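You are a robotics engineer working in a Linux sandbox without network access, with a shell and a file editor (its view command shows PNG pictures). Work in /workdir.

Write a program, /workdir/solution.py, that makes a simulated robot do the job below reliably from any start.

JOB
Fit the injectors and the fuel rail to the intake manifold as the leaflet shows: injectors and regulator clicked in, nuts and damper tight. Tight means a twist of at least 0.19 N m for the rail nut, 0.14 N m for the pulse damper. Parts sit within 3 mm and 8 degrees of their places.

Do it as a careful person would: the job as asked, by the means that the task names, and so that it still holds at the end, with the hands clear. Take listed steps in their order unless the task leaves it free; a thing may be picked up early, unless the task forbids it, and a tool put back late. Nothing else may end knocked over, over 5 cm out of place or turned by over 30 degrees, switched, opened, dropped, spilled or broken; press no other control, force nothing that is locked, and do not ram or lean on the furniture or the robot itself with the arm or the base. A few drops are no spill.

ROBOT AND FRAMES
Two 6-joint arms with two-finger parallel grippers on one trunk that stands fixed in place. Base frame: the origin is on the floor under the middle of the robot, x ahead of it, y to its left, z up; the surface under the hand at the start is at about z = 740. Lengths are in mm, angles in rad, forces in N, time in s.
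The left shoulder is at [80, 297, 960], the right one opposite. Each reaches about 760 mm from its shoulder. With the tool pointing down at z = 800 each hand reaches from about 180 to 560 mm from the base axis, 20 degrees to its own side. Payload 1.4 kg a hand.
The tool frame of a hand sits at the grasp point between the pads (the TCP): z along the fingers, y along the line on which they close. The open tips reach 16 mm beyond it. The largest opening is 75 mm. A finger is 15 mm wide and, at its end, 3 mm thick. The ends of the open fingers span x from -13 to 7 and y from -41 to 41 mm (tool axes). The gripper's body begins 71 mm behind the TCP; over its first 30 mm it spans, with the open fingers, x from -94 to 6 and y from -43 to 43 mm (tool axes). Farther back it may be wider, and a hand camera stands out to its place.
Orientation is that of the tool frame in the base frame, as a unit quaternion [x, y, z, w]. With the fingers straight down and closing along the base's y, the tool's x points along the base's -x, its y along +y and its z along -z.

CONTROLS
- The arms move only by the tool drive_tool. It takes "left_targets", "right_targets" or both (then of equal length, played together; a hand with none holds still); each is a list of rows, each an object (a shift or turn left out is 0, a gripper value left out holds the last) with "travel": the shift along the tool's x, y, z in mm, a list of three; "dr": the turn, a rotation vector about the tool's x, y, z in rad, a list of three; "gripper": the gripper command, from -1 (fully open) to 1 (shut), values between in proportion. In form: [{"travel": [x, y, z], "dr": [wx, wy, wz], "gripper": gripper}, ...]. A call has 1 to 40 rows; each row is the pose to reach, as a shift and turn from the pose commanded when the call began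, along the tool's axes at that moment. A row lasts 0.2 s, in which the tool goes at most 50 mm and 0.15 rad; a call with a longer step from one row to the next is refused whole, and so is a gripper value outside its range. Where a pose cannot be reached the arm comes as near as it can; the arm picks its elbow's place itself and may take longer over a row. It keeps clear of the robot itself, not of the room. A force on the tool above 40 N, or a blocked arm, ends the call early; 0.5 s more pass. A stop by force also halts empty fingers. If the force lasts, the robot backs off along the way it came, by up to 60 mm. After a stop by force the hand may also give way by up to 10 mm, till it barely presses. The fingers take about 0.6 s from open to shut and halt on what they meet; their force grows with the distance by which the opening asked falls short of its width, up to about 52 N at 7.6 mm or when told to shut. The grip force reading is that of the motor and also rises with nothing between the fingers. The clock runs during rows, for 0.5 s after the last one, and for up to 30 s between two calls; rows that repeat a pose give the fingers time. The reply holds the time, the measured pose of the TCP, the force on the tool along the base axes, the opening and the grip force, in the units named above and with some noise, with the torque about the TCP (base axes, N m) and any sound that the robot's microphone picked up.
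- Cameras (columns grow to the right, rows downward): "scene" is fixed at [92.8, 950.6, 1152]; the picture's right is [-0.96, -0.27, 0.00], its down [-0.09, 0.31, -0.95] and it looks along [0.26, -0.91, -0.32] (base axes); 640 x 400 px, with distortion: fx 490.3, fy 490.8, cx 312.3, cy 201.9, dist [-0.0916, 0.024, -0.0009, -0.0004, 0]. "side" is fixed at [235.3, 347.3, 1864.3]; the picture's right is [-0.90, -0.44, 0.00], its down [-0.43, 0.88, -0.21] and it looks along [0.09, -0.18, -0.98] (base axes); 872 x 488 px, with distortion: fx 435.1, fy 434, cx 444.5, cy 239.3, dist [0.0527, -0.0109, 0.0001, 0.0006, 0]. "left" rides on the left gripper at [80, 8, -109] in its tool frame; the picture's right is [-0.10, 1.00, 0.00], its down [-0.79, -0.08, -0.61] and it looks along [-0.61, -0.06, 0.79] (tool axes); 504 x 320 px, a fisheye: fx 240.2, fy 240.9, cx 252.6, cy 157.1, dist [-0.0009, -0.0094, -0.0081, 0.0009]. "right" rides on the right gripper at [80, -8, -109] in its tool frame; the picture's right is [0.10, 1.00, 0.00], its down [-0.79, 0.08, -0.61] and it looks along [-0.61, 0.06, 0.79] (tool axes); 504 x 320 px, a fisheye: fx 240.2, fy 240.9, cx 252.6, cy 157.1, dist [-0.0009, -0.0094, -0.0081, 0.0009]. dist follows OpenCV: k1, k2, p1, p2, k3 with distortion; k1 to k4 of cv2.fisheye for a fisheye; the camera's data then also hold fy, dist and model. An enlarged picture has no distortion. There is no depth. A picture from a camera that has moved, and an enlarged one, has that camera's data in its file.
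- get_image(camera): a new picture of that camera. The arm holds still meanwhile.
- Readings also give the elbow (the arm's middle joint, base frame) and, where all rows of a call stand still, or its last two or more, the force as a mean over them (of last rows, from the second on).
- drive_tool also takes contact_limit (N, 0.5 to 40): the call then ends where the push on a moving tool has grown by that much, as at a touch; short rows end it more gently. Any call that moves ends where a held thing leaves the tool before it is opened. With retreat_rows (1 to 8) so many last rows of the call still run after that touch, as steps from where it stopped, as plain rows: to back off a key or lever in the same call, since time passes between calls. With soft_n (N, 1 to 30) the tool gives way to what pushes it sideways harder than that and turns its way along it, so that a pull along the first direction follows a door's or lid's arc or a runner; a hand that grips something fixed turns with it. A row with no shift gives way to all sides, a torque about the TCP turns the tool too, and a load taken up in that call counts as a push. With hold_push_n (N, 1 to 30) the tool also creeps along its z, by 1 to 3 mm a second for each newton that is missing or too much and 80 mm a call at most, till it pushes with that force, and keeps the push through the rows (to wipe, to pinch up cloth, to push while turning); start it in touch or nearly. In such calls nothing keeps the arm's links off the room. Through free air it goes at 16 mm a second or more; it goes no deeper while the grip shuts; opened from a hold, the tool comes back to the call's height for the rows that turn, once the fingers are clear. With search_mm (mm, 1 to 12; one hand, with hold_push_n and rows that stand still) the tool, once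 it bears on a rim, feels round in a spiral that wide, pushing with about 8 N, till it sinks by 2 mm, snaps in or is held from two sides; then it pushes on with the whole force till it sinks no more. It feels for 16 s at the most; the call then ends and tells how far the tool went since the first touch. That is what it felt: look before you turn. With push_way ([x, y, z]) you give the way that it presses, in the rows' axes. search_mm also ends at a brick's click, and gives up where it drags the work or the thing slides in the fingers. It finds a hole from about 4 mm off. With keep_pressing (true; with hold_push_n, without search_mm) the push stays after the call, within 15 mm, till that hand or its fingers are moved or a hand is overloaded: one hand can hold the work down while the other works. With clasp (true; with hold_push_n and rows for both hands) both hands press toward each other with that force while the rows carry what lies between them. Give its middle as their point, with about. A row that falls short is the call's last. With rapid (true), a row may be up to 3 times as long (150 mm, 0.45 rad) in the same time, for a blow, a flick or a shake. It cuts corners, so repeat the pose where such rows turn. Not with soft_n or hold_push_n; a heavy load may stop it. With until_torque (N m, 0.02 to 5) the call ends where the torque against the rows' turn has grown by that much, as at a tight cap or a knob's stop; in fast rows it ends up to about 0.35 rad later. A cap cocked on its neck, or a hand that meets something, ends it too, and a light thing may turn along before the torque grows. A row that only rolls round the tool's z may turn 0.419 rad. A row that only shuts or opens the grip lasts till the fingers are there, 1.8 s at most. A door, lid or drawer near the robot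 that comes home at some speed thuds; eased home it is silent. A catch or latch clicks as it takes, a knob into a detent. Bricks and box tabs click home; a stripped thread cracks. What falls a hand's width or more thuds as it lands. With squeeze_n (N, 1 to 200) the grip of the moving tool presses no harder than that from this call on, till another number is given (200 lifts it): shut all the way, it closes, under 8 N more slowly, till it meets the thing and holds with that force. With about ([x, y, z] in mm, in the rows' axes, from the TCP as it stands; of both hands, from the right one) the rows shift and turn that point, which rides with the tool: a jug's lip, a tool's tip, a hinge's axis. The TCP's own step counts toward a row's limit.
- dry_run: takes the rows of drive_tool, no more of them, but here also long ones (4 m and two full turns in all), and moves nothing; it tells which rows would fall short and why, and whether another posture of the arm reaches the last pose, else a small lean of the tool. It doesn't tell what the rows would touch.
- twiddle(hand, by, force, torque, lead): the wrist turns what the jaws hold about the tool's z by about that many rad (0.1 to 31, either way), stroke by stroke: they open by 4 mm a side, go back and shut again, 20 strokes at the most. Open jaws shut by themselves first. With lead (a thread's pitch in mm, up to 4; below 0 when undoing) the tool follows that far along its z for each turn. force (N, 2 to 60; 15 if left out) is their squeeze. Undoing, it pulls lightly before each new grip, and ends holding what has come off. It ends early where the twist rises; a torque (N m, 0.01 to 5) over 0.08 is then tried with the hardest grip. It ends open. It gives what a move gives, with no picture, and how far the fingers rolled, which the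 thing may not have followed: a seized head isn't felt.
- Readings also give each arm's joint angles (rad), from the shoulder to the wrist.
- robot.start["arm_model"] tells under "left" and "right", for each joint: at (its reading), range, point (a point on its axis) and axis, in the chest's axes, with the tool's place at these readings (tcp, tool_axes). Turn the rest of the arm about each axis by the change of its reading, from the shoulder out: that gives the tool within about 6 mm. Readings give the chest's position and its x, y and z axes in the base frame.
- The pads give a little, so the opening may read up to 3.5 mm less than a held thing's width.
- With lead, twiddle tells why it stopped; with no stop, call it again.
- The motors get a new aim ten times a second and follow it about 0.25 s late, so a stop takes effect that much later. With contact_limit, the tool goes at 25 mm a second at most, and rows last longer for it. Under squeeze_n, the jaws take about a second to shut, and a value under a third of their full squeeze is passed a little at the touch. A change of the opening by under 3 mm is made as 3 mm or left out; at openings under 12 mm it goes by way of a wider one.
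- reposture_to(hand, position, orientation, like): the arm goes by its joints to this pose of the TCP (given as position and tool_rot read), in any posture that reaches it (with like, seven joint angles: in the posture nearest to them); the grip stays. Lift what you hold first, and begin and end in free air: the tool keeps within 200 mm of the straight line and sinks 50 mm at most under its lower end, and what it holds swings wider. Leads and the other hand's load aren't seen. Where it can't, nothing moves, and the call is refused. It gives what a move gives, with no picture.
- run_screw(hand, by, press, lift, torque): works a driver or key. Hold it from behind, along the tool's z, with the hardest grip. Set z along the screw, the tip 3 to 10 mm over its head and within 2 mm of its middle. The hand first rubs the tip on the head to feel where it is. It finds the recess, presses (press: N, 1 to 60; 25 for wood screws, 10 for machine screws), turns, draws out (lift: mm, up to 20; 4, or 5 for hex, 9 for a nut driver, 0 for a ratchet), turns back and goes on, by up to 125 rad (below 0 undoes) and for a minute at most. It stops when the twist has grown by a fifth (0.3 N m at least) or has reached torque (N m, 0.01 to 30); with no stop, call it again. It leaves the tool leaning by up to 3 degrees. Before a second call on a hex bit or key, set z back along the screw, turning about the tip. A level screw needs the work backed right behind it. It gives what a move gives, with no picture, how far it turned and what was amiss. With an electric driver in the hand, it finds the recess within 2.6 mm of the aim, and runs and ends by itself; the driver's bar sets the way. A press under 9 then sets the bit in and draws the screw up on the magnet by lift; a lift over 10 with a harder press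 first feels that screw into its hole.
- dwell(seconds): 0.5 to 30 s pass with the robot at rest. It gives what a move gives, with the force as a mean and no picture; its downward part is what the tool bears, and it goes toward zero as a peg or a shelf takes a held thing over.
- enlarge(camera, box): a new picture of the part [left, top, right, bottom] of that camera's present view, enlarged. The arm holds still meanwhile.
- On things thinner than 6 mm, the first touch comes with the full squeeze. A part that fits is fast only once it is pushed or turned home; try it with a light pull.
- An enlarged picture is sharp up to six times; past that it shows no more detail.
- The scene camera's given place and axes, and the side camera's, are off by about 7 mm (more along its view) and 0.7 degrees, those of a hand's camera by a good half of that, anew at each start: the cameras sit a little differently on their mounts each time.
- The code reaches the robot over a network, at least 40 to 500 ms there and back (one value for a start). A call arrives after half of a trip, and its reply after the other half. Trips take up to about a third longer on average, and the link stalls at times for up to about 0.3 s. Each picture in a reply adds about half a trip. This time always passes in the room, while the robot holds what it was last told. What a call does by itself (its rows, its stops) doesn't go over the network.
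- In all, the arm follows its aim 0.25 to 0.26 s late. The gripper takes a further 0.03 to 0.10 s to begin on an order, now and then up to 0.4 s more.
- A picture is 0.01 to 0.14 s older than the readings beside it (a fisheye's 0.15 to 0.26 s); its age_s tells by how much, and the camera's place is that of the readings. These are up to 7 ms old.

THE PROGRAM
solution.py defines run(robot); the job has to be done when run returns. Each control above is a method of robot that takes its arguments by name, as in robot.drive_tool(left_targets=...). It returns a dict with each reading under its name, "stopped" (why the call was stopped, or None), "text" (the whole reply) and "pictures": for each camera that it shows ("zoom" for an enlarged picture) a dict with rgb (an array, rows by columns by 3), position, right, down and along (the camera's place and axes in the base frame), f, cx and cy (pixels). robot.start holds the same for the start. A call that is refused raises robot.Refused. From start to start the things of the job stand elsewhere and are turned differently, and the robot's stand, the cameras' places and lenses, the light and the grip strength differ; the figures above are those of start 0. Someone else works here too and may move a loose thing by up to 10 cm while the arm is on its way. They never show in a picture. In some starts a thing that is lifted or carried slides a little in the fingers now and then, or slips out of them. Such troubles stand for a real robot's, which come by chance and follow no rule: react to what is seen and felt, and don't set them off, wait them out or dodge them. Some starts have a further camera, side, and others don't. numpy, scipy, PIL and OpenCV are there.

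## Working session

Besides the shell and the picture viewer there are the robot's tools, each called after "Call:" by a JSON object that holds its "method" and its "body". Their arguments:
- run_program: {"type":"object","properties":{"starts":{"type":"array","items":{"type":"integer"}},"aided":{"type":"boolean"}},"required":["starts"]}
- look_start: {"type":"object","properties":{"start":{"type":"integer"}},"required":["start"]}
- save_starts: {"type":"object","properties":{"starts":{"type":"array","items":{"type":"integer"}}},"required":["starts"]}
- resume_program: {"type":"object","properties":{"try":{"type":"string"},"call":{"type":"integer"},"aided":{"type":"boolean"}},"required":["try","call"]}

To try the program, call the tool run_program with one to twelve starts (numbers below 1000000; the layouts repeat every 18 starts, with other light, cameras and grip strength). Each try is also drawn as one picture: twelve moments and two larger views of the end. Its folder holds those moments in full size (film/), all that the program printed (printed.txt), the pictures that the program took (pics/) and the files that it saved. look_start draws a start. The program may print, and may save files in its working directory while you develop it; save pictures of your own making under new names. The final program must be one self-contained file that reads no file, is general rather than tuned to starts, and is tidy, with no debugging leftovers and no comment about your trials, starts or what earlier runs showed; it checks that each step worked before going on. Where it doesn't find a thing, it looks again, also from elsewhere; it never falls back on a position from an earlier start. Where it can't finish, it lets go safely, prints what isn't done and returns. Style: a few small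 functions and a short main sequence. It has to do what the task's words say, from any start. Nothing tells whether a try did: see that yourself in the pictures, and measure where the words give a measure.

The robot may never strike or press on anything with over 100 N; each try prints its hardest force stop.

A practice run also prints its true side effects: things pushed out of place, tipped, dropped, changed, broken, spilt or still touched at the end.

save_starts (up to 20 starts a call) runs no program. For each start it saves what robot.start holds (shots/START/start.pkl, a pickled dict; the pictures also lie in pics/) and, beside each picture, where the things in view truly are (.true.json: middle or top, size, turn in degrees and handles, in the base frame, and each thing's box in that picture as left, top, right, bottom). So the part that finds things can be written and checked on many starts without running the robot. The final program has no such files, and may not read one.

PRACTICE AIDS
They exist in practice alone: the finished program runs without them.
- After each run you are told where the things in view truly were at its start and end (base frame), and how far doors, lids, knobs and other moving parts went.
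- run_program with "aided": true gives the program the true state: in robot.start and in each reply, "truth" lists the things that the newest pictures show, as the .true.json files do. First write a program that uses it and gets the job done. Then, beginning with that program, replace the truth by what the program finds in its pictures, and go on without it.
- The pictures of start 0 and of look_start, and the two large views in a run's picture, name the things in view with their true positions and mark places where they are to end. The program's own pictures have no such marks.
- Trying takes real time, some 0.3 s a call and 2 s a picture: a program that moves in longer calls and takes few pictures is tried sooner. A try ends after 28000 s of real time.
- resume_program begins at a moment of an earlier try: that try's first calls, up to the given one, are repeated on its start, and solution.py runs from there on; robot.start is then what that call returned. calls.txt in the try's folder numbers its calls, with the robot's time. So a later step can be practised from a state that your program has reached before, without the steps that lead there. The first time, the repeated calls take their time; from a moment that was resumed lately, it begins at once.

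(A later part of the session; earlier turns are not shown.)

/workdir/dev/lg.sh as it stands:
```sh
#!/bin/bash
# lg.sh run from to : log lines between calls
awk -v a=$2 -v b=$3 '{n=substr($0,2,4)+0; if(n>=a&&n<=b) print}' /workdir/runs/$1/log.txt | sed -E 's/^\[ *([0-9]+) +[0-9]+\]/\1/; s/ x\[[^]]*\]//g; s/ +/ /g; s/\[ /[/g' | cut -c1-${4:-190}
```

```bash
cd /workdir; cat src/g_find.py; dev/lg.sh 048_start41 2135 2252 150 | grep -v "^.* measure" | tail -32;  dev/lg.sh 048_start38 678 760 150 | grep -E "look|inspect|SHOVE"
```

```text
# ---------------------------------------------------------------- finding loose things

# Each colour's ranges of hue, saturation and brightness, measured from the manifold's grey.
COLOURS = {"green": (135, 161, 0.33, 9, -9, 9), "red": (-8, 20, 0.4, 9, -9, 9), "orange": (25, 44, 0.48, 9, -9, 9),
           "wood": (43, 72, 0.2, 0.75, -9, 9), "gold": (63, 110, 0.5, 1.3, -9, 9), "yellow": (70, 95, 1.1, 9, -9, 9),
           "black": (-180, 180, 0, 0.35, -9, -0.9), "dark": (-180, 180, 0, 0.35, -9, -0.55),
           "white": (-180, 180, 0, 0.15, 0.05, 9)}
BASES = (MANIFOLD, SEAL_BOARD, FITTINGS_BOARD, RAIL_REST)


def open_pixels(view):
    """Which pixels the hand does not cover."""
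    mask, (shape, local) = np.ones(view.rgb.shape[:2], np.float32), view.hand[0]
    for solid in shape:
        cv2.fillConvexPoly(mask, cv2.convexHull(view.pixels(apply(local, solid.corners)).astype(np.int32)), 0)
    return mask


@functools.lru_cache(maxsize=8)
def coloured(view, colour):
    r, g, b = np.moveaxis(view.smooth - view.arm.grey, -1, 0)
    values = np.degrees(np.arctan2(g - b, r - g)), np.hypot(g - b, r - g), (r + g + b) / 3
    ranges = np.reshape(COLOURS[colour], (3, 2))
    return open_pixels(view) * np.all([(v >= low) & (v <= high) for v, (low, high) in zip(values, ranges)], axis=0)


def in_sight(view, points):
    pixels = view.project(points)
    return view.inside(pixels, 2) & (sample(open_pixels(view), pixels[None])[0] > 0.5)


def first_hit(things, starts, rays):
    """Where rays that run downward meet the table or what stands on it as a base."""
    heights = np.arange(TABLE + 75, TABLE - 0.5, -1.0)
    points = starts[..., None, :] + rays[..., None, :] * ((heights - starts[..., 2:]) / rays[..., 2:])[..., None]
    hit = points[..., 2] <= TABLE
    for thing in things:
        if thing.kind in BASES:
            hit |= (thing.shape.distance(apply(inverse(thing.at), points.reshape(-1, 3)), 1) <= 0).reshape(hit.shape)
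    return points[np.arange(len(points)), hit.argmax(-1)]


def ground(things, points):
    return first_hit(things, np.reshape(points, (-1, 3)), -Z)[:, 2]


def spots(view, kind, count=6):
    """The likeliest places of a thing of this kind, by its colour, that no known thing explains."""
    things, eye = view.arm.things, view.at[:3, 3]
    middle = view.rays(view.size * [0.5, 0.2 if view.model == "fisheye" else 0.5])[0]
    size = view.focal[0] * min(kind.paint.std(0).max() * 0.7, 30) * max(-middle[2], 0.3) / (eye[2] - TABLE)
    share = cv2.GaussianBlur(coloured(view, kind.colour), (0, 0), size)
    tops = (share == ndimage.maximum_filter(share, int(3 * size) + 3)) & (share > 0.08)
    pixels = np.argwhere(tops)[np.argsort(-share[tops])][:80, ::-1]
    rays = view.rays(np.vstack([view.centre, pixels]))[1:]
    rays = rays[view.inside(pixels, 2) & (rays[:, 2] < -0.3)]
    hits = first_hit(things, eye, rays)
    places = hits + rays * apply(kind.rests[0], kind.paint)[:, 2].mean() / rays[:, 2:]
    free = (np.abs(apply(inverse(things[0].at), places)[:, :2] - [115, 0]) < [325, 650]).all(1)
    for thing in things:
        local = [apply(inverse(thing.at), points) for points in (places, hits)]
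        if thing.kind.colour == kind.colour:
            free &= ~thing.shape.hides(local[1], apply(inverse(thing.at), eye)) & (thing.shape.distance(local[1], 10) > 3)
        if thing.kind not in BASES:
            free &= thing.shape.distance(local[0], 10) > 2
    return places[free][:count]


def grain_of(kind):
    return float(np.clip(kind.shape.reach / 24, 0.9, 6))


def scan(view, kind, place, rests, yaws=(-np.pi, np.pi)):
    """Guesses (score, pose) of how a thing of the kind rests with its coloured part near a place."""
    grain, scale = grain_of(kind), view.focal[0] / norm(place - view.at[:3, 3])
    edges = edge_maps(view, round(max(grain * scale * 0.8, 1) * 2) / 2)
    colour = cv2.GaussianBlur(coloured(view, kind.colour), (0, 0), max(grain * scale * 0.5, 0.7))
    shifts, painted = grid(*[np.arange(-10, 11) * grain] * 2), []
    level = np.median(ground(view.arm.things, place + grid([-4, 0, 4], [-4, 0, 4], [0])))

    def pixels(points):
        here = view.project(points)
        return here + np.tensordot(shifts, [view.project(points + axis) - here for axis in (X, Y)], 1)

    for rest in rests:
        twins = max(1, sum(rest[2, :3] @ twin[:3, :3] @ rest[2, :3] > 0.999 for twin in kind.twins))
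        step = 2.5 * grain / kind.shape.reach if twins < 12 else 7
        for yaw in np.arange(yaws[0], min(yaws[1], yaws[0] + 2 * np.pi / twins), step):
            at = upright(Z * level, yaw) @ rest
            at = shifted(at, (place - apply(at, kind.paint).mean(0)) * [1, 1, 0])
            painted.append((sample(colour, pixels(apply(at, kind.paint))).mean(1), at))
    enough, guesses = 0.7 * max(shares.max() for shares, _ in painted), []
    for shares, at in painted:
        if shares.max() >= enough:
            outline = Outline(view, kind.shape, inverse(view.at) @ at, step=2.2 * grain)
            scores = edge_scores(view, edges, outline, pixels(apply(at, outline.points))) + 0.15 * shares
            guesses.append((scores.max(), shifted(at, np.r_[shifts[scores.argmax()], 0])))
    return apart(guesses, 8 * grain)


def refine(views, thing, spread, spans, axes=None, play=1.5):
    """Fits a thing's pose, which is in doubt by a spread along and about some axes. Returns its quality and pose.

    Pictures taken from elsewhere than the first may each be off by some play.
    """
    shape, at, middle = thing.shape, thing.at, thing.middle
    axes = pose(middle) if axes is None else axes
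    screens = [screens_for(view, thing) for view in views]
    apart_from_first = [norm(view.at[:3, 3] - views[0].at[:3, 3]) > 5 for view in views]

    def moved(x):
        return nudged(axes, x[:6]) @ inverse(axes) @ at

    def placed(x):
        offsets = iter(x[6:].reshape(-1, 3))
        return [(view, shape, inverse(view.at) @ shifted(moved(x), next(offsets) if off else 0), hiding)
                for view, off, hiding in zip(views, apart_from_first, screens)]

    numbers, _, outlines = fit(placed, np.r_[spread, [play] * 3 * sum(apart_from_first)], spans)
    return sureness(outlines) * min(1, 0.5 + tint(views, thing, moved(numbers))), moved(numbers)


def tint(views, thing, at):
    """The share of a thing's coloured part that shows its colour."""
    points, shares = apply(at, thing.kind.paint), []
    for view in views:
        seen, others = in_sight(view, points), [(other.shape, other.at) for other in view.arm.things if other is not thing]
        for shape, place in others + [(shape, at) for shape in thing.kind.unpainted]:
            seen &= ~shape.hides(*[apply(inverse(place), p) for p in (points, view.at[:3, 3])])
        shares += list(sample(coloured(view, thing.kind.colour), view.project(points)[None])[0][seen])
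    return sum(shares) / (len(shares) + 3)


def identify(views, kind, guesses, known=(0, None)):
    """The best quality and pose that a thing of the kind has, of some guesses and one that is known."""
    grain, slack = grain_of(kind), 0.25 if kind in (INJECTOR, REGULATOR) else 0.06 if kind is RAIL else 0.012
    spread, found = [3 * grain, 3 * grain, 2 + 20 * slack, slack, slack, 0.2], [known]
    for _, at in guesses:
        points = apply(at, kind.skin)
        best = sorted(views, key=lambda view: -in_sight(view, points).mean() / norm(view.at[:3, 3] - at[:3, 3]))[:4]
        found.append(refine(best, Thing(kind, at), spread, [3 * grain, 1.8 * grain, 0.7 * grain]))
    return max(found, key=lambda pair: pair[0])


def find_large(views, kind):
    """The best quality and pose of a large thing, from whole pictures."""
    seeds = [(view, place) for view in views for place in spots(view, kind, 2)]
    ring = kind.shape.reach * 0.8 * spun(12)[:, :3, 0]
    seeds.sort(key=lambda seed: seed[0].rays(seed[0].project(seed[1]))[0, 2] - in_sight(seed[0], seed[1] + ring).mean())
    chosen = []
    for view, place in seeds:
        if sum(norm(place - other) < 100 for _, other in chosen) < 2:
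            chosen.append((view, place))
    guesses = [guess for view, place in chosen[:6] for guess in scan(view, kind, place, kind.rests)[:2]]
    return identify(views, kind, guesses + [(0, shifted(views[0].arm.things[0].at, Z * (RAIL_SEAT + 5)))] * (kind is RAIL))


def find_leaflet(views, manifold):
    places = apply(manifold.at, grid([280, 380], [-180, -60, 60, 180], [140]))
    best = sorted(views, key=lambda view: -in_sight(view, places - [70, 0, 130]).sum())[:2]
    guesses = [guess for view in best for place in places for guess in scan(view, LEAFLET, place, LEAFLET.rests, (-0.5, 0.5))]
    return identify(views, LEAFLET, apart(guesses, 40)[:6])
2174 inspect damper [472. 159. 772.] 0.24 [108. 208.1 17.8] z[0.02 -1. 0.01]
2193 inspect damper [344. -343. 794.] 0.13 [-51.2 -348.7 26. ] z[0. -0.01 1. ]
2194 inspect damper [435. -250. 793.] 0.06 [29.2 -255.1 26.9] z[-0. -0.01 1. ]
2197 inspect damper [462. -184. 772.] 0.50 [64.1 -209.6 20.1] z[-0.02 1. -0. ]
2197 grip right damper h20 t1.80 [64.1 -209.6 20.1] z[-0.02 1. -0. ]
2200 FORCE r F [0.3 1.2 22.6] gap 45.0 [68.8 -204.7 74. ]
2202 look right damper 0.21 moved [9.8 -11.9 1. ] [74. -221. 24.7] z[-0.03 0.97 -0.24]
2203 FORCE r F [-3.6 -1.3 29.5] gap 44.8 [66.4 -217. 38.7]
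2203 TROUBLE the right arm was stopped on its way <follow <follow_ <slide <grip <pick_up <fetch <insert <fit_part <carry_out <work
2207 recovered None
2207 grip right damper h20 t1.95 [74. -221. 24.7] z[-0.03 0.97 -0.24]
2211 look right damper 0.35 moved [2.6 -4.7 -8.6] [76.5 -225.6 16.3] z[-0.02 0.97 -0.26]
2216 look right damper 0.46 moved [-0.3 1.5 2.8] [76.4 -223.7 20.3] z[-0.03 0.94 -0.34]
2218 FORCE r F [6.9 -4.6 17.5] gap 44.9 [78.7 -204.3 22.6]
2219 FORCE r F [1.2 -3.9 14.3] gap 45.0 [78.5 -204.7 22.8]
2220 TROUBLE the right hand did not get the damper <grip <pick_up <fetch <insert <fit_part <carry_out <work
2223 !! drive_tool stopped in row 1 (right hand): the force on the tool passed its limit at 40 N (the readings are from after the stop); the commanded
2224 recovered None
2224 grip right damper h20 t2.10 [76.4 -223.7 20.3] z[-0.03 0.94 -0.34]
2228 look right damper 0.35 moved [-1.7 -1.6 -1.1] [74.5 -225.4 18.8] z[-0.02 0.95 -0.31]
2232 look right damper 0.34 moved [-4.2 -0.2 1.2] [70.6 -225.7 19.6] z[-0.03 0.96 -0.29]
2234 FORCE r F [5.7 -2.1 15.5] gap 44.9 [73.9 -202.9 23.8]
2235 FORCE r F [2.4 -0.7 13.2] gap 45.0 [73.8 -203. 24.1]
2236 TROUBLE the right hand did not get the damper <grip <pick_up <fetch <insert <fit_part <carry_out <work
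2240 recovered None
2240 grip right damper h20 t1.80 [70.6 -225.7 19.6] z[-0.03 0.96 -0.29]
2244 look right damper 0.21 moved [-9.2 1.5 -8.9] [60.6 -222. 15.1] z[0.01 0.81 -0.58]
2247 FORCE r F [6.2 2.5 16.9] gap 44.9 [64.3 -198.8 20.9]
2248 FORCE r F [5.5 1.6 13.4] gap 44.9 [64.3 -198.7 21.5]
2250 look right damper 0.58 moved [-4.7 1.1 0.5] [56.5 -218.5 18.2] z[-0.02 0.66 -0.75]
2251 FORCE r F [0. 1. 18.7] gap 44.9 [63. -198.6 20.1]
2252 LEFT ['damper']
680 SHOVE [804.14 449.03 755.06] 77.48071645243101 [-41.71 -16.9 -0. ] True
686 look left injector 0.57 moved [2. 0. -2.7] [260.1 420. 13.6] z[-0.93 -0.37 -0.01]
704 inspect injector [783. 432. 751.] 0.58 [240.2 403.5 12.4] z[-0.88 -0.47 0. ]
704 SHOVE [788.9 428.95 751.8 ] 65.41998334297662 [-61.71 -33.04 0. ] True
709 look left injector 0.54 moved [3. 1.2 -1.3] [243.4 404.4 11.7] z[-0.89 -0.47 -0.01]
727 inspect injector [772. 425. 751.] 0.59 [227.7 400.7 13. ] z[-0.87 -0.49 0. ]
727 SHOVE [776.92 425.52 752.41] 10.243712010825984 [-77.78 77.78 0. ] False
731 look left injector 0.56 moved [2.2 -1.4 -0.8] [230. 399.2 12.4] z[-0.87 -0.49 -0. ]
752 inspect injector [702. 500. 751.] 0.57 [160.3 469.9 12.1] z[-0.89 -0.46 -0.01]
756 look left injector 0.52 moved [-0.3 1.9 -0.2] [159.8 472.1 11. ] z[-0.88 -0.47 0.01]
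```

```bash
cd /workdir && wc -l src/*.py && cat build.sh && cat src/a_geometry.py src/b_models.py
```

```text
   251 src/a_geometry.py
   156 src/b_models.py
   138 src/c_view.py
   204 src/d_arm.py
   156 src/e_routes.py
   156 src/f_sight.py
   165 src/g_find.py
   216 src/h_survey.py
   202 src/i_plan.py
   211 src/j_handle.py
    74 src/k_screw.py
   172 src/l_job.py
    99 src/m_main.py
  2200 total
#!/bin/bash
cd /workdir
if [ -n "$1" ]; then cat src/*.py dev/tail_common.py "$@" > solution.py; else cat src/*.py > solution.py; fi
python3 -m py_compile solution.py && wc -l solution.py
"""Fits seals, injectors, spacers, fuel rail, nuts, regulator and damper to the intake manifold.

Lengths are in mm, angles in rad, and poses are 4 x 4 matrices in the base frame.
"""
import contextlib
import functools
import itertools
import re

import cv2
import numpy as np
from scipy import ndimage
from scipy.spatial import ConvexHull
from scipy.spatial.transform import Rotation

# ---------------------------------------------------------------- geometry

X, Y, Z = np.eye(3)
TIP = 4.0
norm = np.linalg.norm


def unit(v):
    v = np.asarray(v, float)
    return v / np.maximum(norm(v, axis=-1, keepdims=True), 1e-9)


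def turn(vector):
    return cv2.Rodrigues(np.asarray(vector, float))[0]


def turns(axis, angles):
    """Turns about one axis, by each of the angles."""
    cross, a = np.cross(np.eye(3), axis), np.asarray(angles)[..., None, None]
    return np.eye(3) + np.sin(a) * cross + (1 - np.cos(a)) * (cross @ cross)


def turn_vector(rot):
    return Rotation.from_matrix(rot[..., :3, :3]).as_rotvec()


def pose(place=(0, 0, 0), rot=np.eye(3)):
    out = np.zeros(np.broadcast_shapes(np.shape(place)[:-1], np.shape(rot)[:-2]) + (4, 4))
    out[..., :3, :3], out[..., :3, 3], out[..., 3, 3] = rot, place, 1
    return out


def upright(place, yaw=0.0):
    return pose(place, turn(Z * yaw))


def inverse(t):
    return np.linalg.inv(t)


def apply(t, points):
    """The points, carried by a pose or by each of many."""
    shift = t[:3, 3] if t.ndim == 2 else t[..., None, :3, 3]
    return np.asarray(points, float) @ np.swapaxes(t[..., :3, :3], -1, -2) + shift


def shifted(t, shift):
    return pose(t[..., :3, 3] + shift, t[..., :3, :3])


def turned(t, vector, point):
    """The pose t, turned about a point of the frame that it is given in."""
    rot = turn(vector)
    return pose(point + rot @ (t[:3, 3] - point), rot @ t[:3, :3])


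def nudged(t, step):
    """The pose t, shifted and turned along its own axes."""
    return t @ pose(step[:3], turn(step[3:]))


def difference(a, b):
    """The shift and turn along a's axes that lead to b."""
    d = inverse(a) @ b
    return np.concatenate([d[..., :3, 3], turn_vector(d)], -1)


def frame(place, z_axis, x_hint):
    z_axis = unit(z_axis)
    x_axis = unit(x_hint - z_axis * (z_axis @ x_hint))
    return pose(place, np.c_[x_axis, np.cross(z_axis, x_axis), z_axis])


def angle(a, b):
    return float(np.arccos(np.clip(unit(a) @ unit(b), -1, 1)))


def wrap(a, period=2 * np.pi):
    return (a + period / 2) % period - period / 2


def yaw_of(t):
    return float(np.arctan2(t[1, 0], t[0, 0]))


def spaced(length, step):
    count = max(1, int(length / step))
    return (np.arange(count) + 0.5) / count


def grid(*axes):
    return np.stack(np.meshgrid(*axes, indexing="ij"), -1).reshape(-1, len(axes))


class Tube:
    """A cylinder or cone along the z of its own frame, with an optional bore."""

    def __init__(self, z0, z1, r0, r1=None, bore=0.0, at=np.eye(4), colour=None, edges="01s"):
        self.z0, self.z1, self.r0, self.r1 = z0, z1, r0, r0 if r1 is None else r1
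        self.bore, self.at, self.back, self.colour, self.edges = bore, at, inverse(at), colour, edges
        r = max(self.r0, self.r1)
        self.corners = apply(at, grid([-r, r], [-r, r], [z0, z1]))
        self.middle, self.reach = self.corners.mean(0), np.hypot((z1 - z0) / 2, r)

    def distance(self, points):
        p = apply(self.back, points)
        r, z = np.hypot(p[..., 0], p[..., 1]), p[..., 2]
        side = r - self.r0 - (self.r1 - self.r0) * np.clip((z - self.z0) / (self.z1 - self.z0), 0, 1)
        if self.bore:
            side = np.maximum(side, self.bore - r)
        end = np.maximum(self.z0 - z, z - self.z1)
        return np.minimum(np.maximum(side, end), 0) + np.hypot(np.maximum(side, 0), np.maximum(end, 0))

    def outline(self, eye, step):
        """Points and tangents of the rims (edges 0 and 1) and of the sides as the eye sees them (s)."""
        points, tangents = [np.zeros((0, 3))], [np.zeros((0, 3))]
        for key, z, outer in (("0", self.z0, self.r0), ("1", self.z1, self.r1)):
            for r in (outer, self.bore):
                if r and key in self.edges:
                    a = 2 * np.pi * spaced(max(2 * np.pi * round(r), 12 * step), step)
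                    points.append(np.c_[r * np.cos(a), r * np.sin(a), np.full(len(a), z)])
                    tangents.append(np.c_[-np.sin(a), np.cos(a), 0 * a])
        e = apply(self.back, eye)
        level = self.r0 + (self.r1 - self.r0) * (e[2] - self.z0) / (self.z1 - self.z0)
        if "s" in self.edges and abs(level) < np.hypot(e[0], e[1]):
            for sign in (-1, 1):
                a = np.arctan2(e[1], e[0]) + sign * np.arccos(level / np.hypot(e[0], e[1]))
                out = np.array([np.cos(a), np.sin(a), 0])
                p, q = out * self.r0 + Z * self.z0, out * self.r1 + Z * self.z1
                s = spaced(round(self.z1 - self.z0), step)[:, None]
                points.append(p + s * (q - p))
                tangents.append(unit(q - p) + 0 * s)
        return apply(self.at, np.vstack(points)), np.vstack(tangents) @ self.at[:3, :3].T


class Box:
    """A box between two corners in its own frame."""

    def __init__(self, low, high, at=np.eye(4), colour=None, edges="xyz"):
        self.half = (np.array(high, float) - low) / 2
        self.at = at @ pose(low + self.half)
        self.back, self.colour, self.edges = inverse(self.at), colour, edges
        self.corners = apply(self.at, grid(*np.c_[-self.half, self.half]))
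        self.middle, self.reach = self.at[:3, 3], norm(self.half)

    def distance(self, points):
        d = np.abs(apply(self.back, points)) - self.half
        return np.minimum(d.max(-1), 0) + norm(np.maximum(d, 0), axis=-1)

    def outline(self, eye, step):
        """Points and tangents of the edges along the named axes."""
        points, tangents = [np.zeros((0, 3))], [np.zeros((0, 3))]
        for k in ["xyz".index(key) for key in self.edges]:
            s = 2 * spaced(round(2 * self.half[k]), step) - 1
            for a, b in itertools.product((-1, 1), repeat=2):
                points.append(np.roll(np.c_[s, a + 0 * s, b + 0 * s], k, axis=1) * self.half)
                tangents.append(np.tile(np.eye(3)[k], (len(s), 1)))
        return apply(self.at, np.vstack(points)), np.vstack(tangents) @ self.at[:3, :3].T


class Hull:
    """The convex solid round some corners; its edges are the given pairs of them."""

    def __init__(self, corners, edges=(), colour=None):
        self.corners, self.edges, self.colour = np.array(corners, float), list(edges), colour
        self.planes = np.unique(ConvexHull(self.corners).equations.round(6), axis=0)
        self.middle = (self.corners.min(0) + self.corners.max(0)) / 2
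        self.reach = norm(self.corners - self.middle, axis=1).max()

    def distance(self, points):
        return (points @ self.planes[:, :3].T + self.planes[:, 3]).max(-1)

    def outline(self, eye, step):
        points, tangents = [np.zeros((0, 3))], [np.zeros((0, 3))]
        for p, q in (self.corners[list(pair)] for pair in self.edges):
            s = spaced(round(norm(q - p)), step)[:, None]
            points.append(p + s * (q - p))
            tangents.append(unit(q - p) + 0 * s)
        return np.vstack(points), np.vstack(tangents)


def hexagon(z0, z1, flats, colour=None):
    """A hexagonal prism with two of its corners on the x axis."""
    corners = [turn(Z * k * np.pi / 3) @ [flats / 3 ** 0.5, 0, z] for z in (z0, z1) for k in range(6)]
    return Hull(corners, [e for k in range(6) for e in ((k, k + 6), (k + 6, (k + 1) % 6 + 6))], colour)


class Shape(list):
    """The solids that a thing is made of. Its tips are the middles of balls in the ends of its thin rods."""

    def __init__(self, *solids):
        super().__init__(solids)
        self.boxes = np.array([[solid.corners.min(0), solid.corners.max(0)] for solid in solids])
        self.low, self.high = self.boxes[:, 0].min(0), self.boxes[:, 1].max(0)
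        self.middle, self.reach = (self.low + self.high) / 2, norm(self.high - self.low) / 2
        self.tips = np.reshape([apply(solid.at, Z * (solid.z1 - TIP)) for solid in solids
                                if isinstance(solid, Tube) and 2 < solid.r1 < 6], (-1, 3))

    def distance(self, points, limit=1e3):
        """How far the points lie outside, up to a limit."""
        out = np.full(len(points), float(limit))
        for solid, (low, high) in zip(self, self.boxes):
            near = np.flatnonzero(((points > low - limit) & (points < high + limit)).all(1))
            if len(near):
                out[near] = np.minimum(out[near], solid.distance(points[near]))
        return out

    def skin(self, step):
        """Points on the surface, about a step apart."""
        points = grid(*[np.linspace(a - 1, b + 1, int((b - a) / step) + 2) for a, b in zip(self.low, self.high)])
        points = points[np.abs(self.distance(points)) < 0.6 * step]
        for _ in range(4):
            away = np.transpose([self.distance(points + e) - self.distance(points - e) for e in np.eye(3) * 0.05])
            points = points - unit(away) * self.distance(points)[:, None]
        return points

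    def hides(self, points, eye):
        """Which of the points the shape hides from the eye; both are given in its frame."""
        out = np.zeros(len(points), bool)
        rays, length = unit(eye - points), norm(eye - points, axis=1)
        for solid in [self] + self:
            along = ((solid.middle - points) * rays).sum(1)
            miss = norm(points + along[:, None] * rays - solid.middle, axis=1)
            live = np.flatnonzero(~out & (miss < solid.reach) & (along > -solid.reach) & (along < length + solid.reach))
            if solid is self:
                if not len(live):
                    break
                continue
            gone = np.maximum(along[live] - solid.reach, 0.8)
            while len(live):
                d = solid.distance(points[live] + gone[:, None] * rays[live])
                out[live[d < -0.15]] = True
                gone = gone + np.maximum(d, 0.7 + 0.03 * np.minimum(gone, 50))
                keep = (d >= -0.15) & (gone < np.minimum(along[live] + solid.reach, length[live]))
                live, gone = live[keep], gone[keep]
        return out


# ---------------------------------------------------------------- the things, as solids

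TABLE = 740.0
TO_X, TO_Y, DOWN = pose(rot=turn(Y * np.pi / 2)), pose(rot=turn(-X * np.pi / 2)), turn(Y * np.pi)
PORTS = np.array([[0, y, 0] for y in (132.0, 44.0, -44.0, -132.0)])
STUDS = np.array([[26, y, 0] for y in (88.0, -88.0)])
SOCKET, NIPPLE = np.array([0, -161.0, 0]), np.array([0, 161.0, 0])
PORT_FLOOR, PORT_TOP, BOSS_TOP, RAIL_SEAT, STUD_TOP, BOARD_TOP = 42.5, 47.0, 97.0, 102.7, 148.0, 26.0
PINCH = np.array([1.0, 0, 10.0])


@functools.lru_cache(maxsize=None)
def fingers(gap):
    tip = [[7, 0, 15.5], [7, 2.75, 15.5], [9.6, 6.7, -16], [7, 0, -16], [-5, 0, 15.5], [-5, 2.75, 15.5],
           [-23.4, 0.2, -8], [-15, 5.7, -16]]
    blade = [[7, 0, -16], [9.6, 6.7, -16], [12.6, 19.7, -52], [7, 2.2, -52], [-23.4, 0.2, -8], [-41.6, 1.6, -28],
             [-50, 8, -52], [-50, 12, -52]]
    root = [[-41, 2, -29], [-41, 7, -30], [-93, 3, -51], [-93, 16, -52], [-93, 3, -63], [-93, 22, -63], [7, 3, -63],
            [10, 23, -63], [7, 3, -52], [10, 20, -52]]
    pieces = (tip, [(0, 1), (1, 2), (0, 4), (4, 6)]), (blade, [(1, 2), (4, 5)]), (root, [])
    return Shape(*[Hull((corners + Y * (gap / 2 + 0.2)) * [1, side, 1], edges)
                   for corners, edges in pieces for side in (1, -1)], Box([-95, -44, -88], [12, 44, -63], edges=""))


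HAND_BODY = Shape(Tube(-195, -88, 29, at=pose([-43, 0, 0])), Box([-126, -29, -205], [-70, 29, -150]),
                  Box([-20, -9, -124], [80, 9, -116]), Box([75, -19, -133], [101, 19, -107]))
STAND = Shape(Box([-70, -432, 700], [170, 432, 865]), Tube(865, 1900, 45, at=pose([0, 0, 0])))


class Kind:
    """What is known of a kind of thing.

    It is gripped across its spine's z at one of the stations (height, width), from one of so many sides.
    Twins are the turns that leave it as it is; rests are the poses in which it lies on a level.
    """

    def __init__(self, name, *solids, stations=(), sides=1, spine=np.eye(4), twins=(np.eye(4),), rests=(np.eye(4),),
                 squeeze=200):
        self.name, self.shape, self.squeeze = name, Shape(*solids), squeeze
        self.stations, self.sides, self.spine = stations, sides, spine
        self.twins, self.rests = np.array(twins), rests
        self.colour = next((solid.colour for solid in solids if solid.colour), None)
        self.unpainted = [Shape(solid) for solid in solids if not solid.colour]

    def paint(self):
        """Some points within the parts that have the kind's colour."""
        painted = Shape(*[solid for solid in self.shape if solid.colour])
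        points = np.random.default_rng(0).uniform(painted.low, painted.high, (4000, 3))
        return points[painted.distance(points) < 0][:50]

    def skin(self):
        return self.shape.skin(np.clip(self.shape.reach / 7, 4, 12))


def spun(count):
    return pose(rot=turns(Z, np.arange(count) * 2 * np.pi / count))


def either_way_up(height):
    return np.concatenate([spun(24), spun(24) @ pose(Z * height, DOWN)])


def lying(height, slope=0.0, roll=0.0):
    """The pose of a thing whose z points along x and rises by the slope."""
    return pose(Z * height, turn(Y * (np.pi / 2 - slope)) @ turn(Z * roll))


MANIFOLD = Kind(
    "manifold",
    Box([-40, -196, 0], [148, 196, 5], edges="xy"), Box([-39.5, -60.4, 5], [-23.7, 60.4, 5.3], edges="xy"),
    Box([-21, -169, 5], [21, 169, 37], edges=""), Tube(-182, 150, 30, at=pose([112, 0, 37.6]) @ TO_Y, edges=""),
    *[Tube(37, PORT_TOP, 16.5, bore=11.5, at=pose(p), edges="1") for p in PORTS],
    *[Tube(0, 95, 15, at=frame(p + Z * 21, [100, -0.12 * p[1], 15], Z), edges="") for p in PORTS],
    *[Tube(45, BOSS_TOP, 12.5, 10.5, at=pose(p), edges="1s") for p in STUDS],
    *[Tube(BOSS_TOP, STUD_TOP - 1, 3.9, at=pose(p), edges="s") for p in STUDS],
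    *[Tube(STUD_TOP - 1, STUD_TOP, 3.9, 2.9, at=pose(p), edges="1") for p in STUDS],
    *[Tube(5, 9.5, 5.5, at=pose([x, y, 0]), edges="1") for x in (-29, 137) for y in (-185, 185)])
SEAL_BOARD = Kind(
    "seal board", Box([-105, -65, 0], [105, 65, BOARD_TOP], colour="wood"),
    *[Tube(20, BOARD_TOP, 5.5, at=pose([x, y, 0]), edges="1") for x in (-10, 62) for y in (-32, 32)])
FITTINGS_BOARD = Kind(
    "fittings board", Box([-105, -75, 0], [105, 75, BOARD_TOP], colour="wood"),
    Tube(20, BOARD_TOP, 5.5, at=pose([70, 43, 0]), edges="1"))
RAIL_REST = Kind("rail rest", Box([-24, -110, 0], [24, 110, 8], colour="wood"),
                 *[Box([-20, y - 18, 8], [20, y + 18, 28], colour="wood") for y in (-88, 88)], twins=spun(2))
LEAFLET = Kind("leaflet", Box([0, -215, 0], [2, 215, 305], at=pose(rot=turn(Y * 0.45)), colour="white", edges="yz"))
DRIVER = Kind("nut driver", Tube(0, 30, 8, edges=""), Tube(30, 106, 14, colour="yellow", edges="1s"), twins=spun(24))
SEAL = Kind(
    "seal", Tube(0.8, 12.2, 11, bore=5.1, colour="orange"), Tube(0, 13, 10.2, bore=5.9, colour="orange", edges="01"),
    stations=[(13, 22), (10, 22)], twins=either_way_up(13), rests=[np.eye(4), lying(11)], squeeze=6)
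SPACER = Kind(
    "spacer", Tube(0, 34, 9.3, bore=5.1, colour="black"),
    stations=[(27, 18.6), (19, 18.6)], twins=either_way_up(34), rests=[np.eye(4), lying(9.3)])
NUT = Kind(
    "nut", Tube(0, 1.2, 8.5, colour="gold", edges="1"), hexagon(1.2, 10, 13, "gold"), Tube(9, 10, 4.15, edges="1"),
    stations=[(10.5, 13)], twins=spun(6), rests=[np.eye(4), pose(Z * 10, DOWN), lying(8.3, -0.22, np.pi / 6)])
DAMPER = Kind(
    "damper", Tube(0, 10, 10.5, edges=""), Tube(10, 11.7, 14.3, 15.7, edges=""), Tube(11.7, 23.3, 15.7),
    Tube(23.3, 25, 15.7, 14.3, edges=""), Tube(25, 28.3, 7.7, colour="dark", edges="0s"), Tube(28.3, 30, 7.7, 6.5, edges="1s"),
    stations=[(20, 31.4)], twins=spun(24), rests=[np.eye(4), pose(Z * 30, DOWN), lying(15.7)])
INJECTOR = Kind(
    "injector", Tube(0, 1.2, 3.3, 4.4, edges="0"), Tube(1.2, 19.7, 4.4, edges="s"), Tube(19.7, 34.2, 8.1, edges="0s"),
    Tube(34.2, 62.8, 10, colour="green"), Tube(62.8, 72.3, 5.2, edges="s"), Tube(72.3, 75.8, 5.5),
    Tube(75.8, 80, 5.2, 3.5, edges="1s"),
    Box([-5.6, -7.6, 0], [5.6, 7.6, 26.5], at=pose(Z * 43.3, turn(-Y * 1.14)), colour="green"),
    stations=[(27, 16.2), (40, 20), (56, 20), (74, 11)], sides=16,
    rests=[lying(10, 0, side * 1.47) for side in (1, -1)])
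REGULATOR = Kind(
    "regulator", Tube(0, 1, 3.9, 4.9, edges="0"), Tube(1, 10.2, 4.9, colour="gold", edges="s"),
    Tube(10.2, 12.75, 12.8, 15.2, edges="01s"), Tube(12.75, 21.1, 15.2, colour="gold", edges="s"),
    Tube(21.1, 25, 17.5, colour="gold"), Tube(25, 40.5, 14.2, colour="gold", edges="1s"),
    Tube(40.5, 43, 14.2, 11.4, edges="1s"), Tube(10, 32.5, 2.4, at=pose(Z * 36.4) @ TO_X, colour="gold", edges="1s"),
    stations=[(23, 35), (35, 28.4)], sides=16,
    rests=[lying(23, -0.23, roll) for roll in np.linspace(1.2, 2 * np.pi - 1.2, 9)] + [pose(Z * 43, DOWN)])
RAIL = Kind(
    "rail", Box([-9.7, -180, 15.8], [9.7, 180, 32.6], colour="red", edges="z"),
    Box([-8.5, -180, 14.6], [8.5, 180, 33.8], colour="red", edges="x"),
    *[Tube(-180, 180, 1.2, at=pose(p) @ TO_Y, colour="red", edges="s") for p in grid([-8.5, 8.5], [0], [15.8, 32.6])],
    *[Box(p + [-16.3, -13, 28.5], p + [13.2, 13, 33.8], colour="red") for p in STUDS],
    *[Tube(28.5, 33.8, 4.7, at=pose(p), edges="1") for p in STUDS],
    *[Tube(0, 14.6, 9.6, at=pose(p), colour="red", edges="0s") for p in PORTS],
    Tube(33.8, 45, 9.8, bore=5.5, at=pose(SOCKET), edges="1s"),
    Tube(33.8, 37.1, 9, at=pose(NIPPLE), edges="1s"), Tube(37.1, 47, 4.7, at=pose(NIPPLE), edges=""),
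    stations=[(y, 20) for y in (0, -18, 18)], sides=4, spine=pose(Z * 24) @ TO_Y,
    rests=[pose(Z * 14), np.eye(4), pose(Z * 10, turn(-Y * np.pi / 2))])


class Thing:
    """A thing in the room. While an arm holds it, hold is its pose in that tool's frame.

    Sunk is how far it must rise to be out of its seat, and caught tells that it is on its thread.
    """

    def __init__(self, kind, at):
        self.kind, self.shape, self.rest = kind, kind.shape, at
        self.arm, self.hold, self.seat = None, None, None
        self.sunk, self.caught, self.fitted = 0.0, False, False

    @property
    def at(self):
        return self.arm.at @ self.hold if self.arm else self.rest

    @property
    def middle(self):
        return apply(self.at, self.shape.middle)

    def put(self, at):
        """Takes note that the thing is seen at a pose."""
        if self.arm:
            self.arm.at = at @ inverse(self.hold)
        else:
            self.rest = at
```

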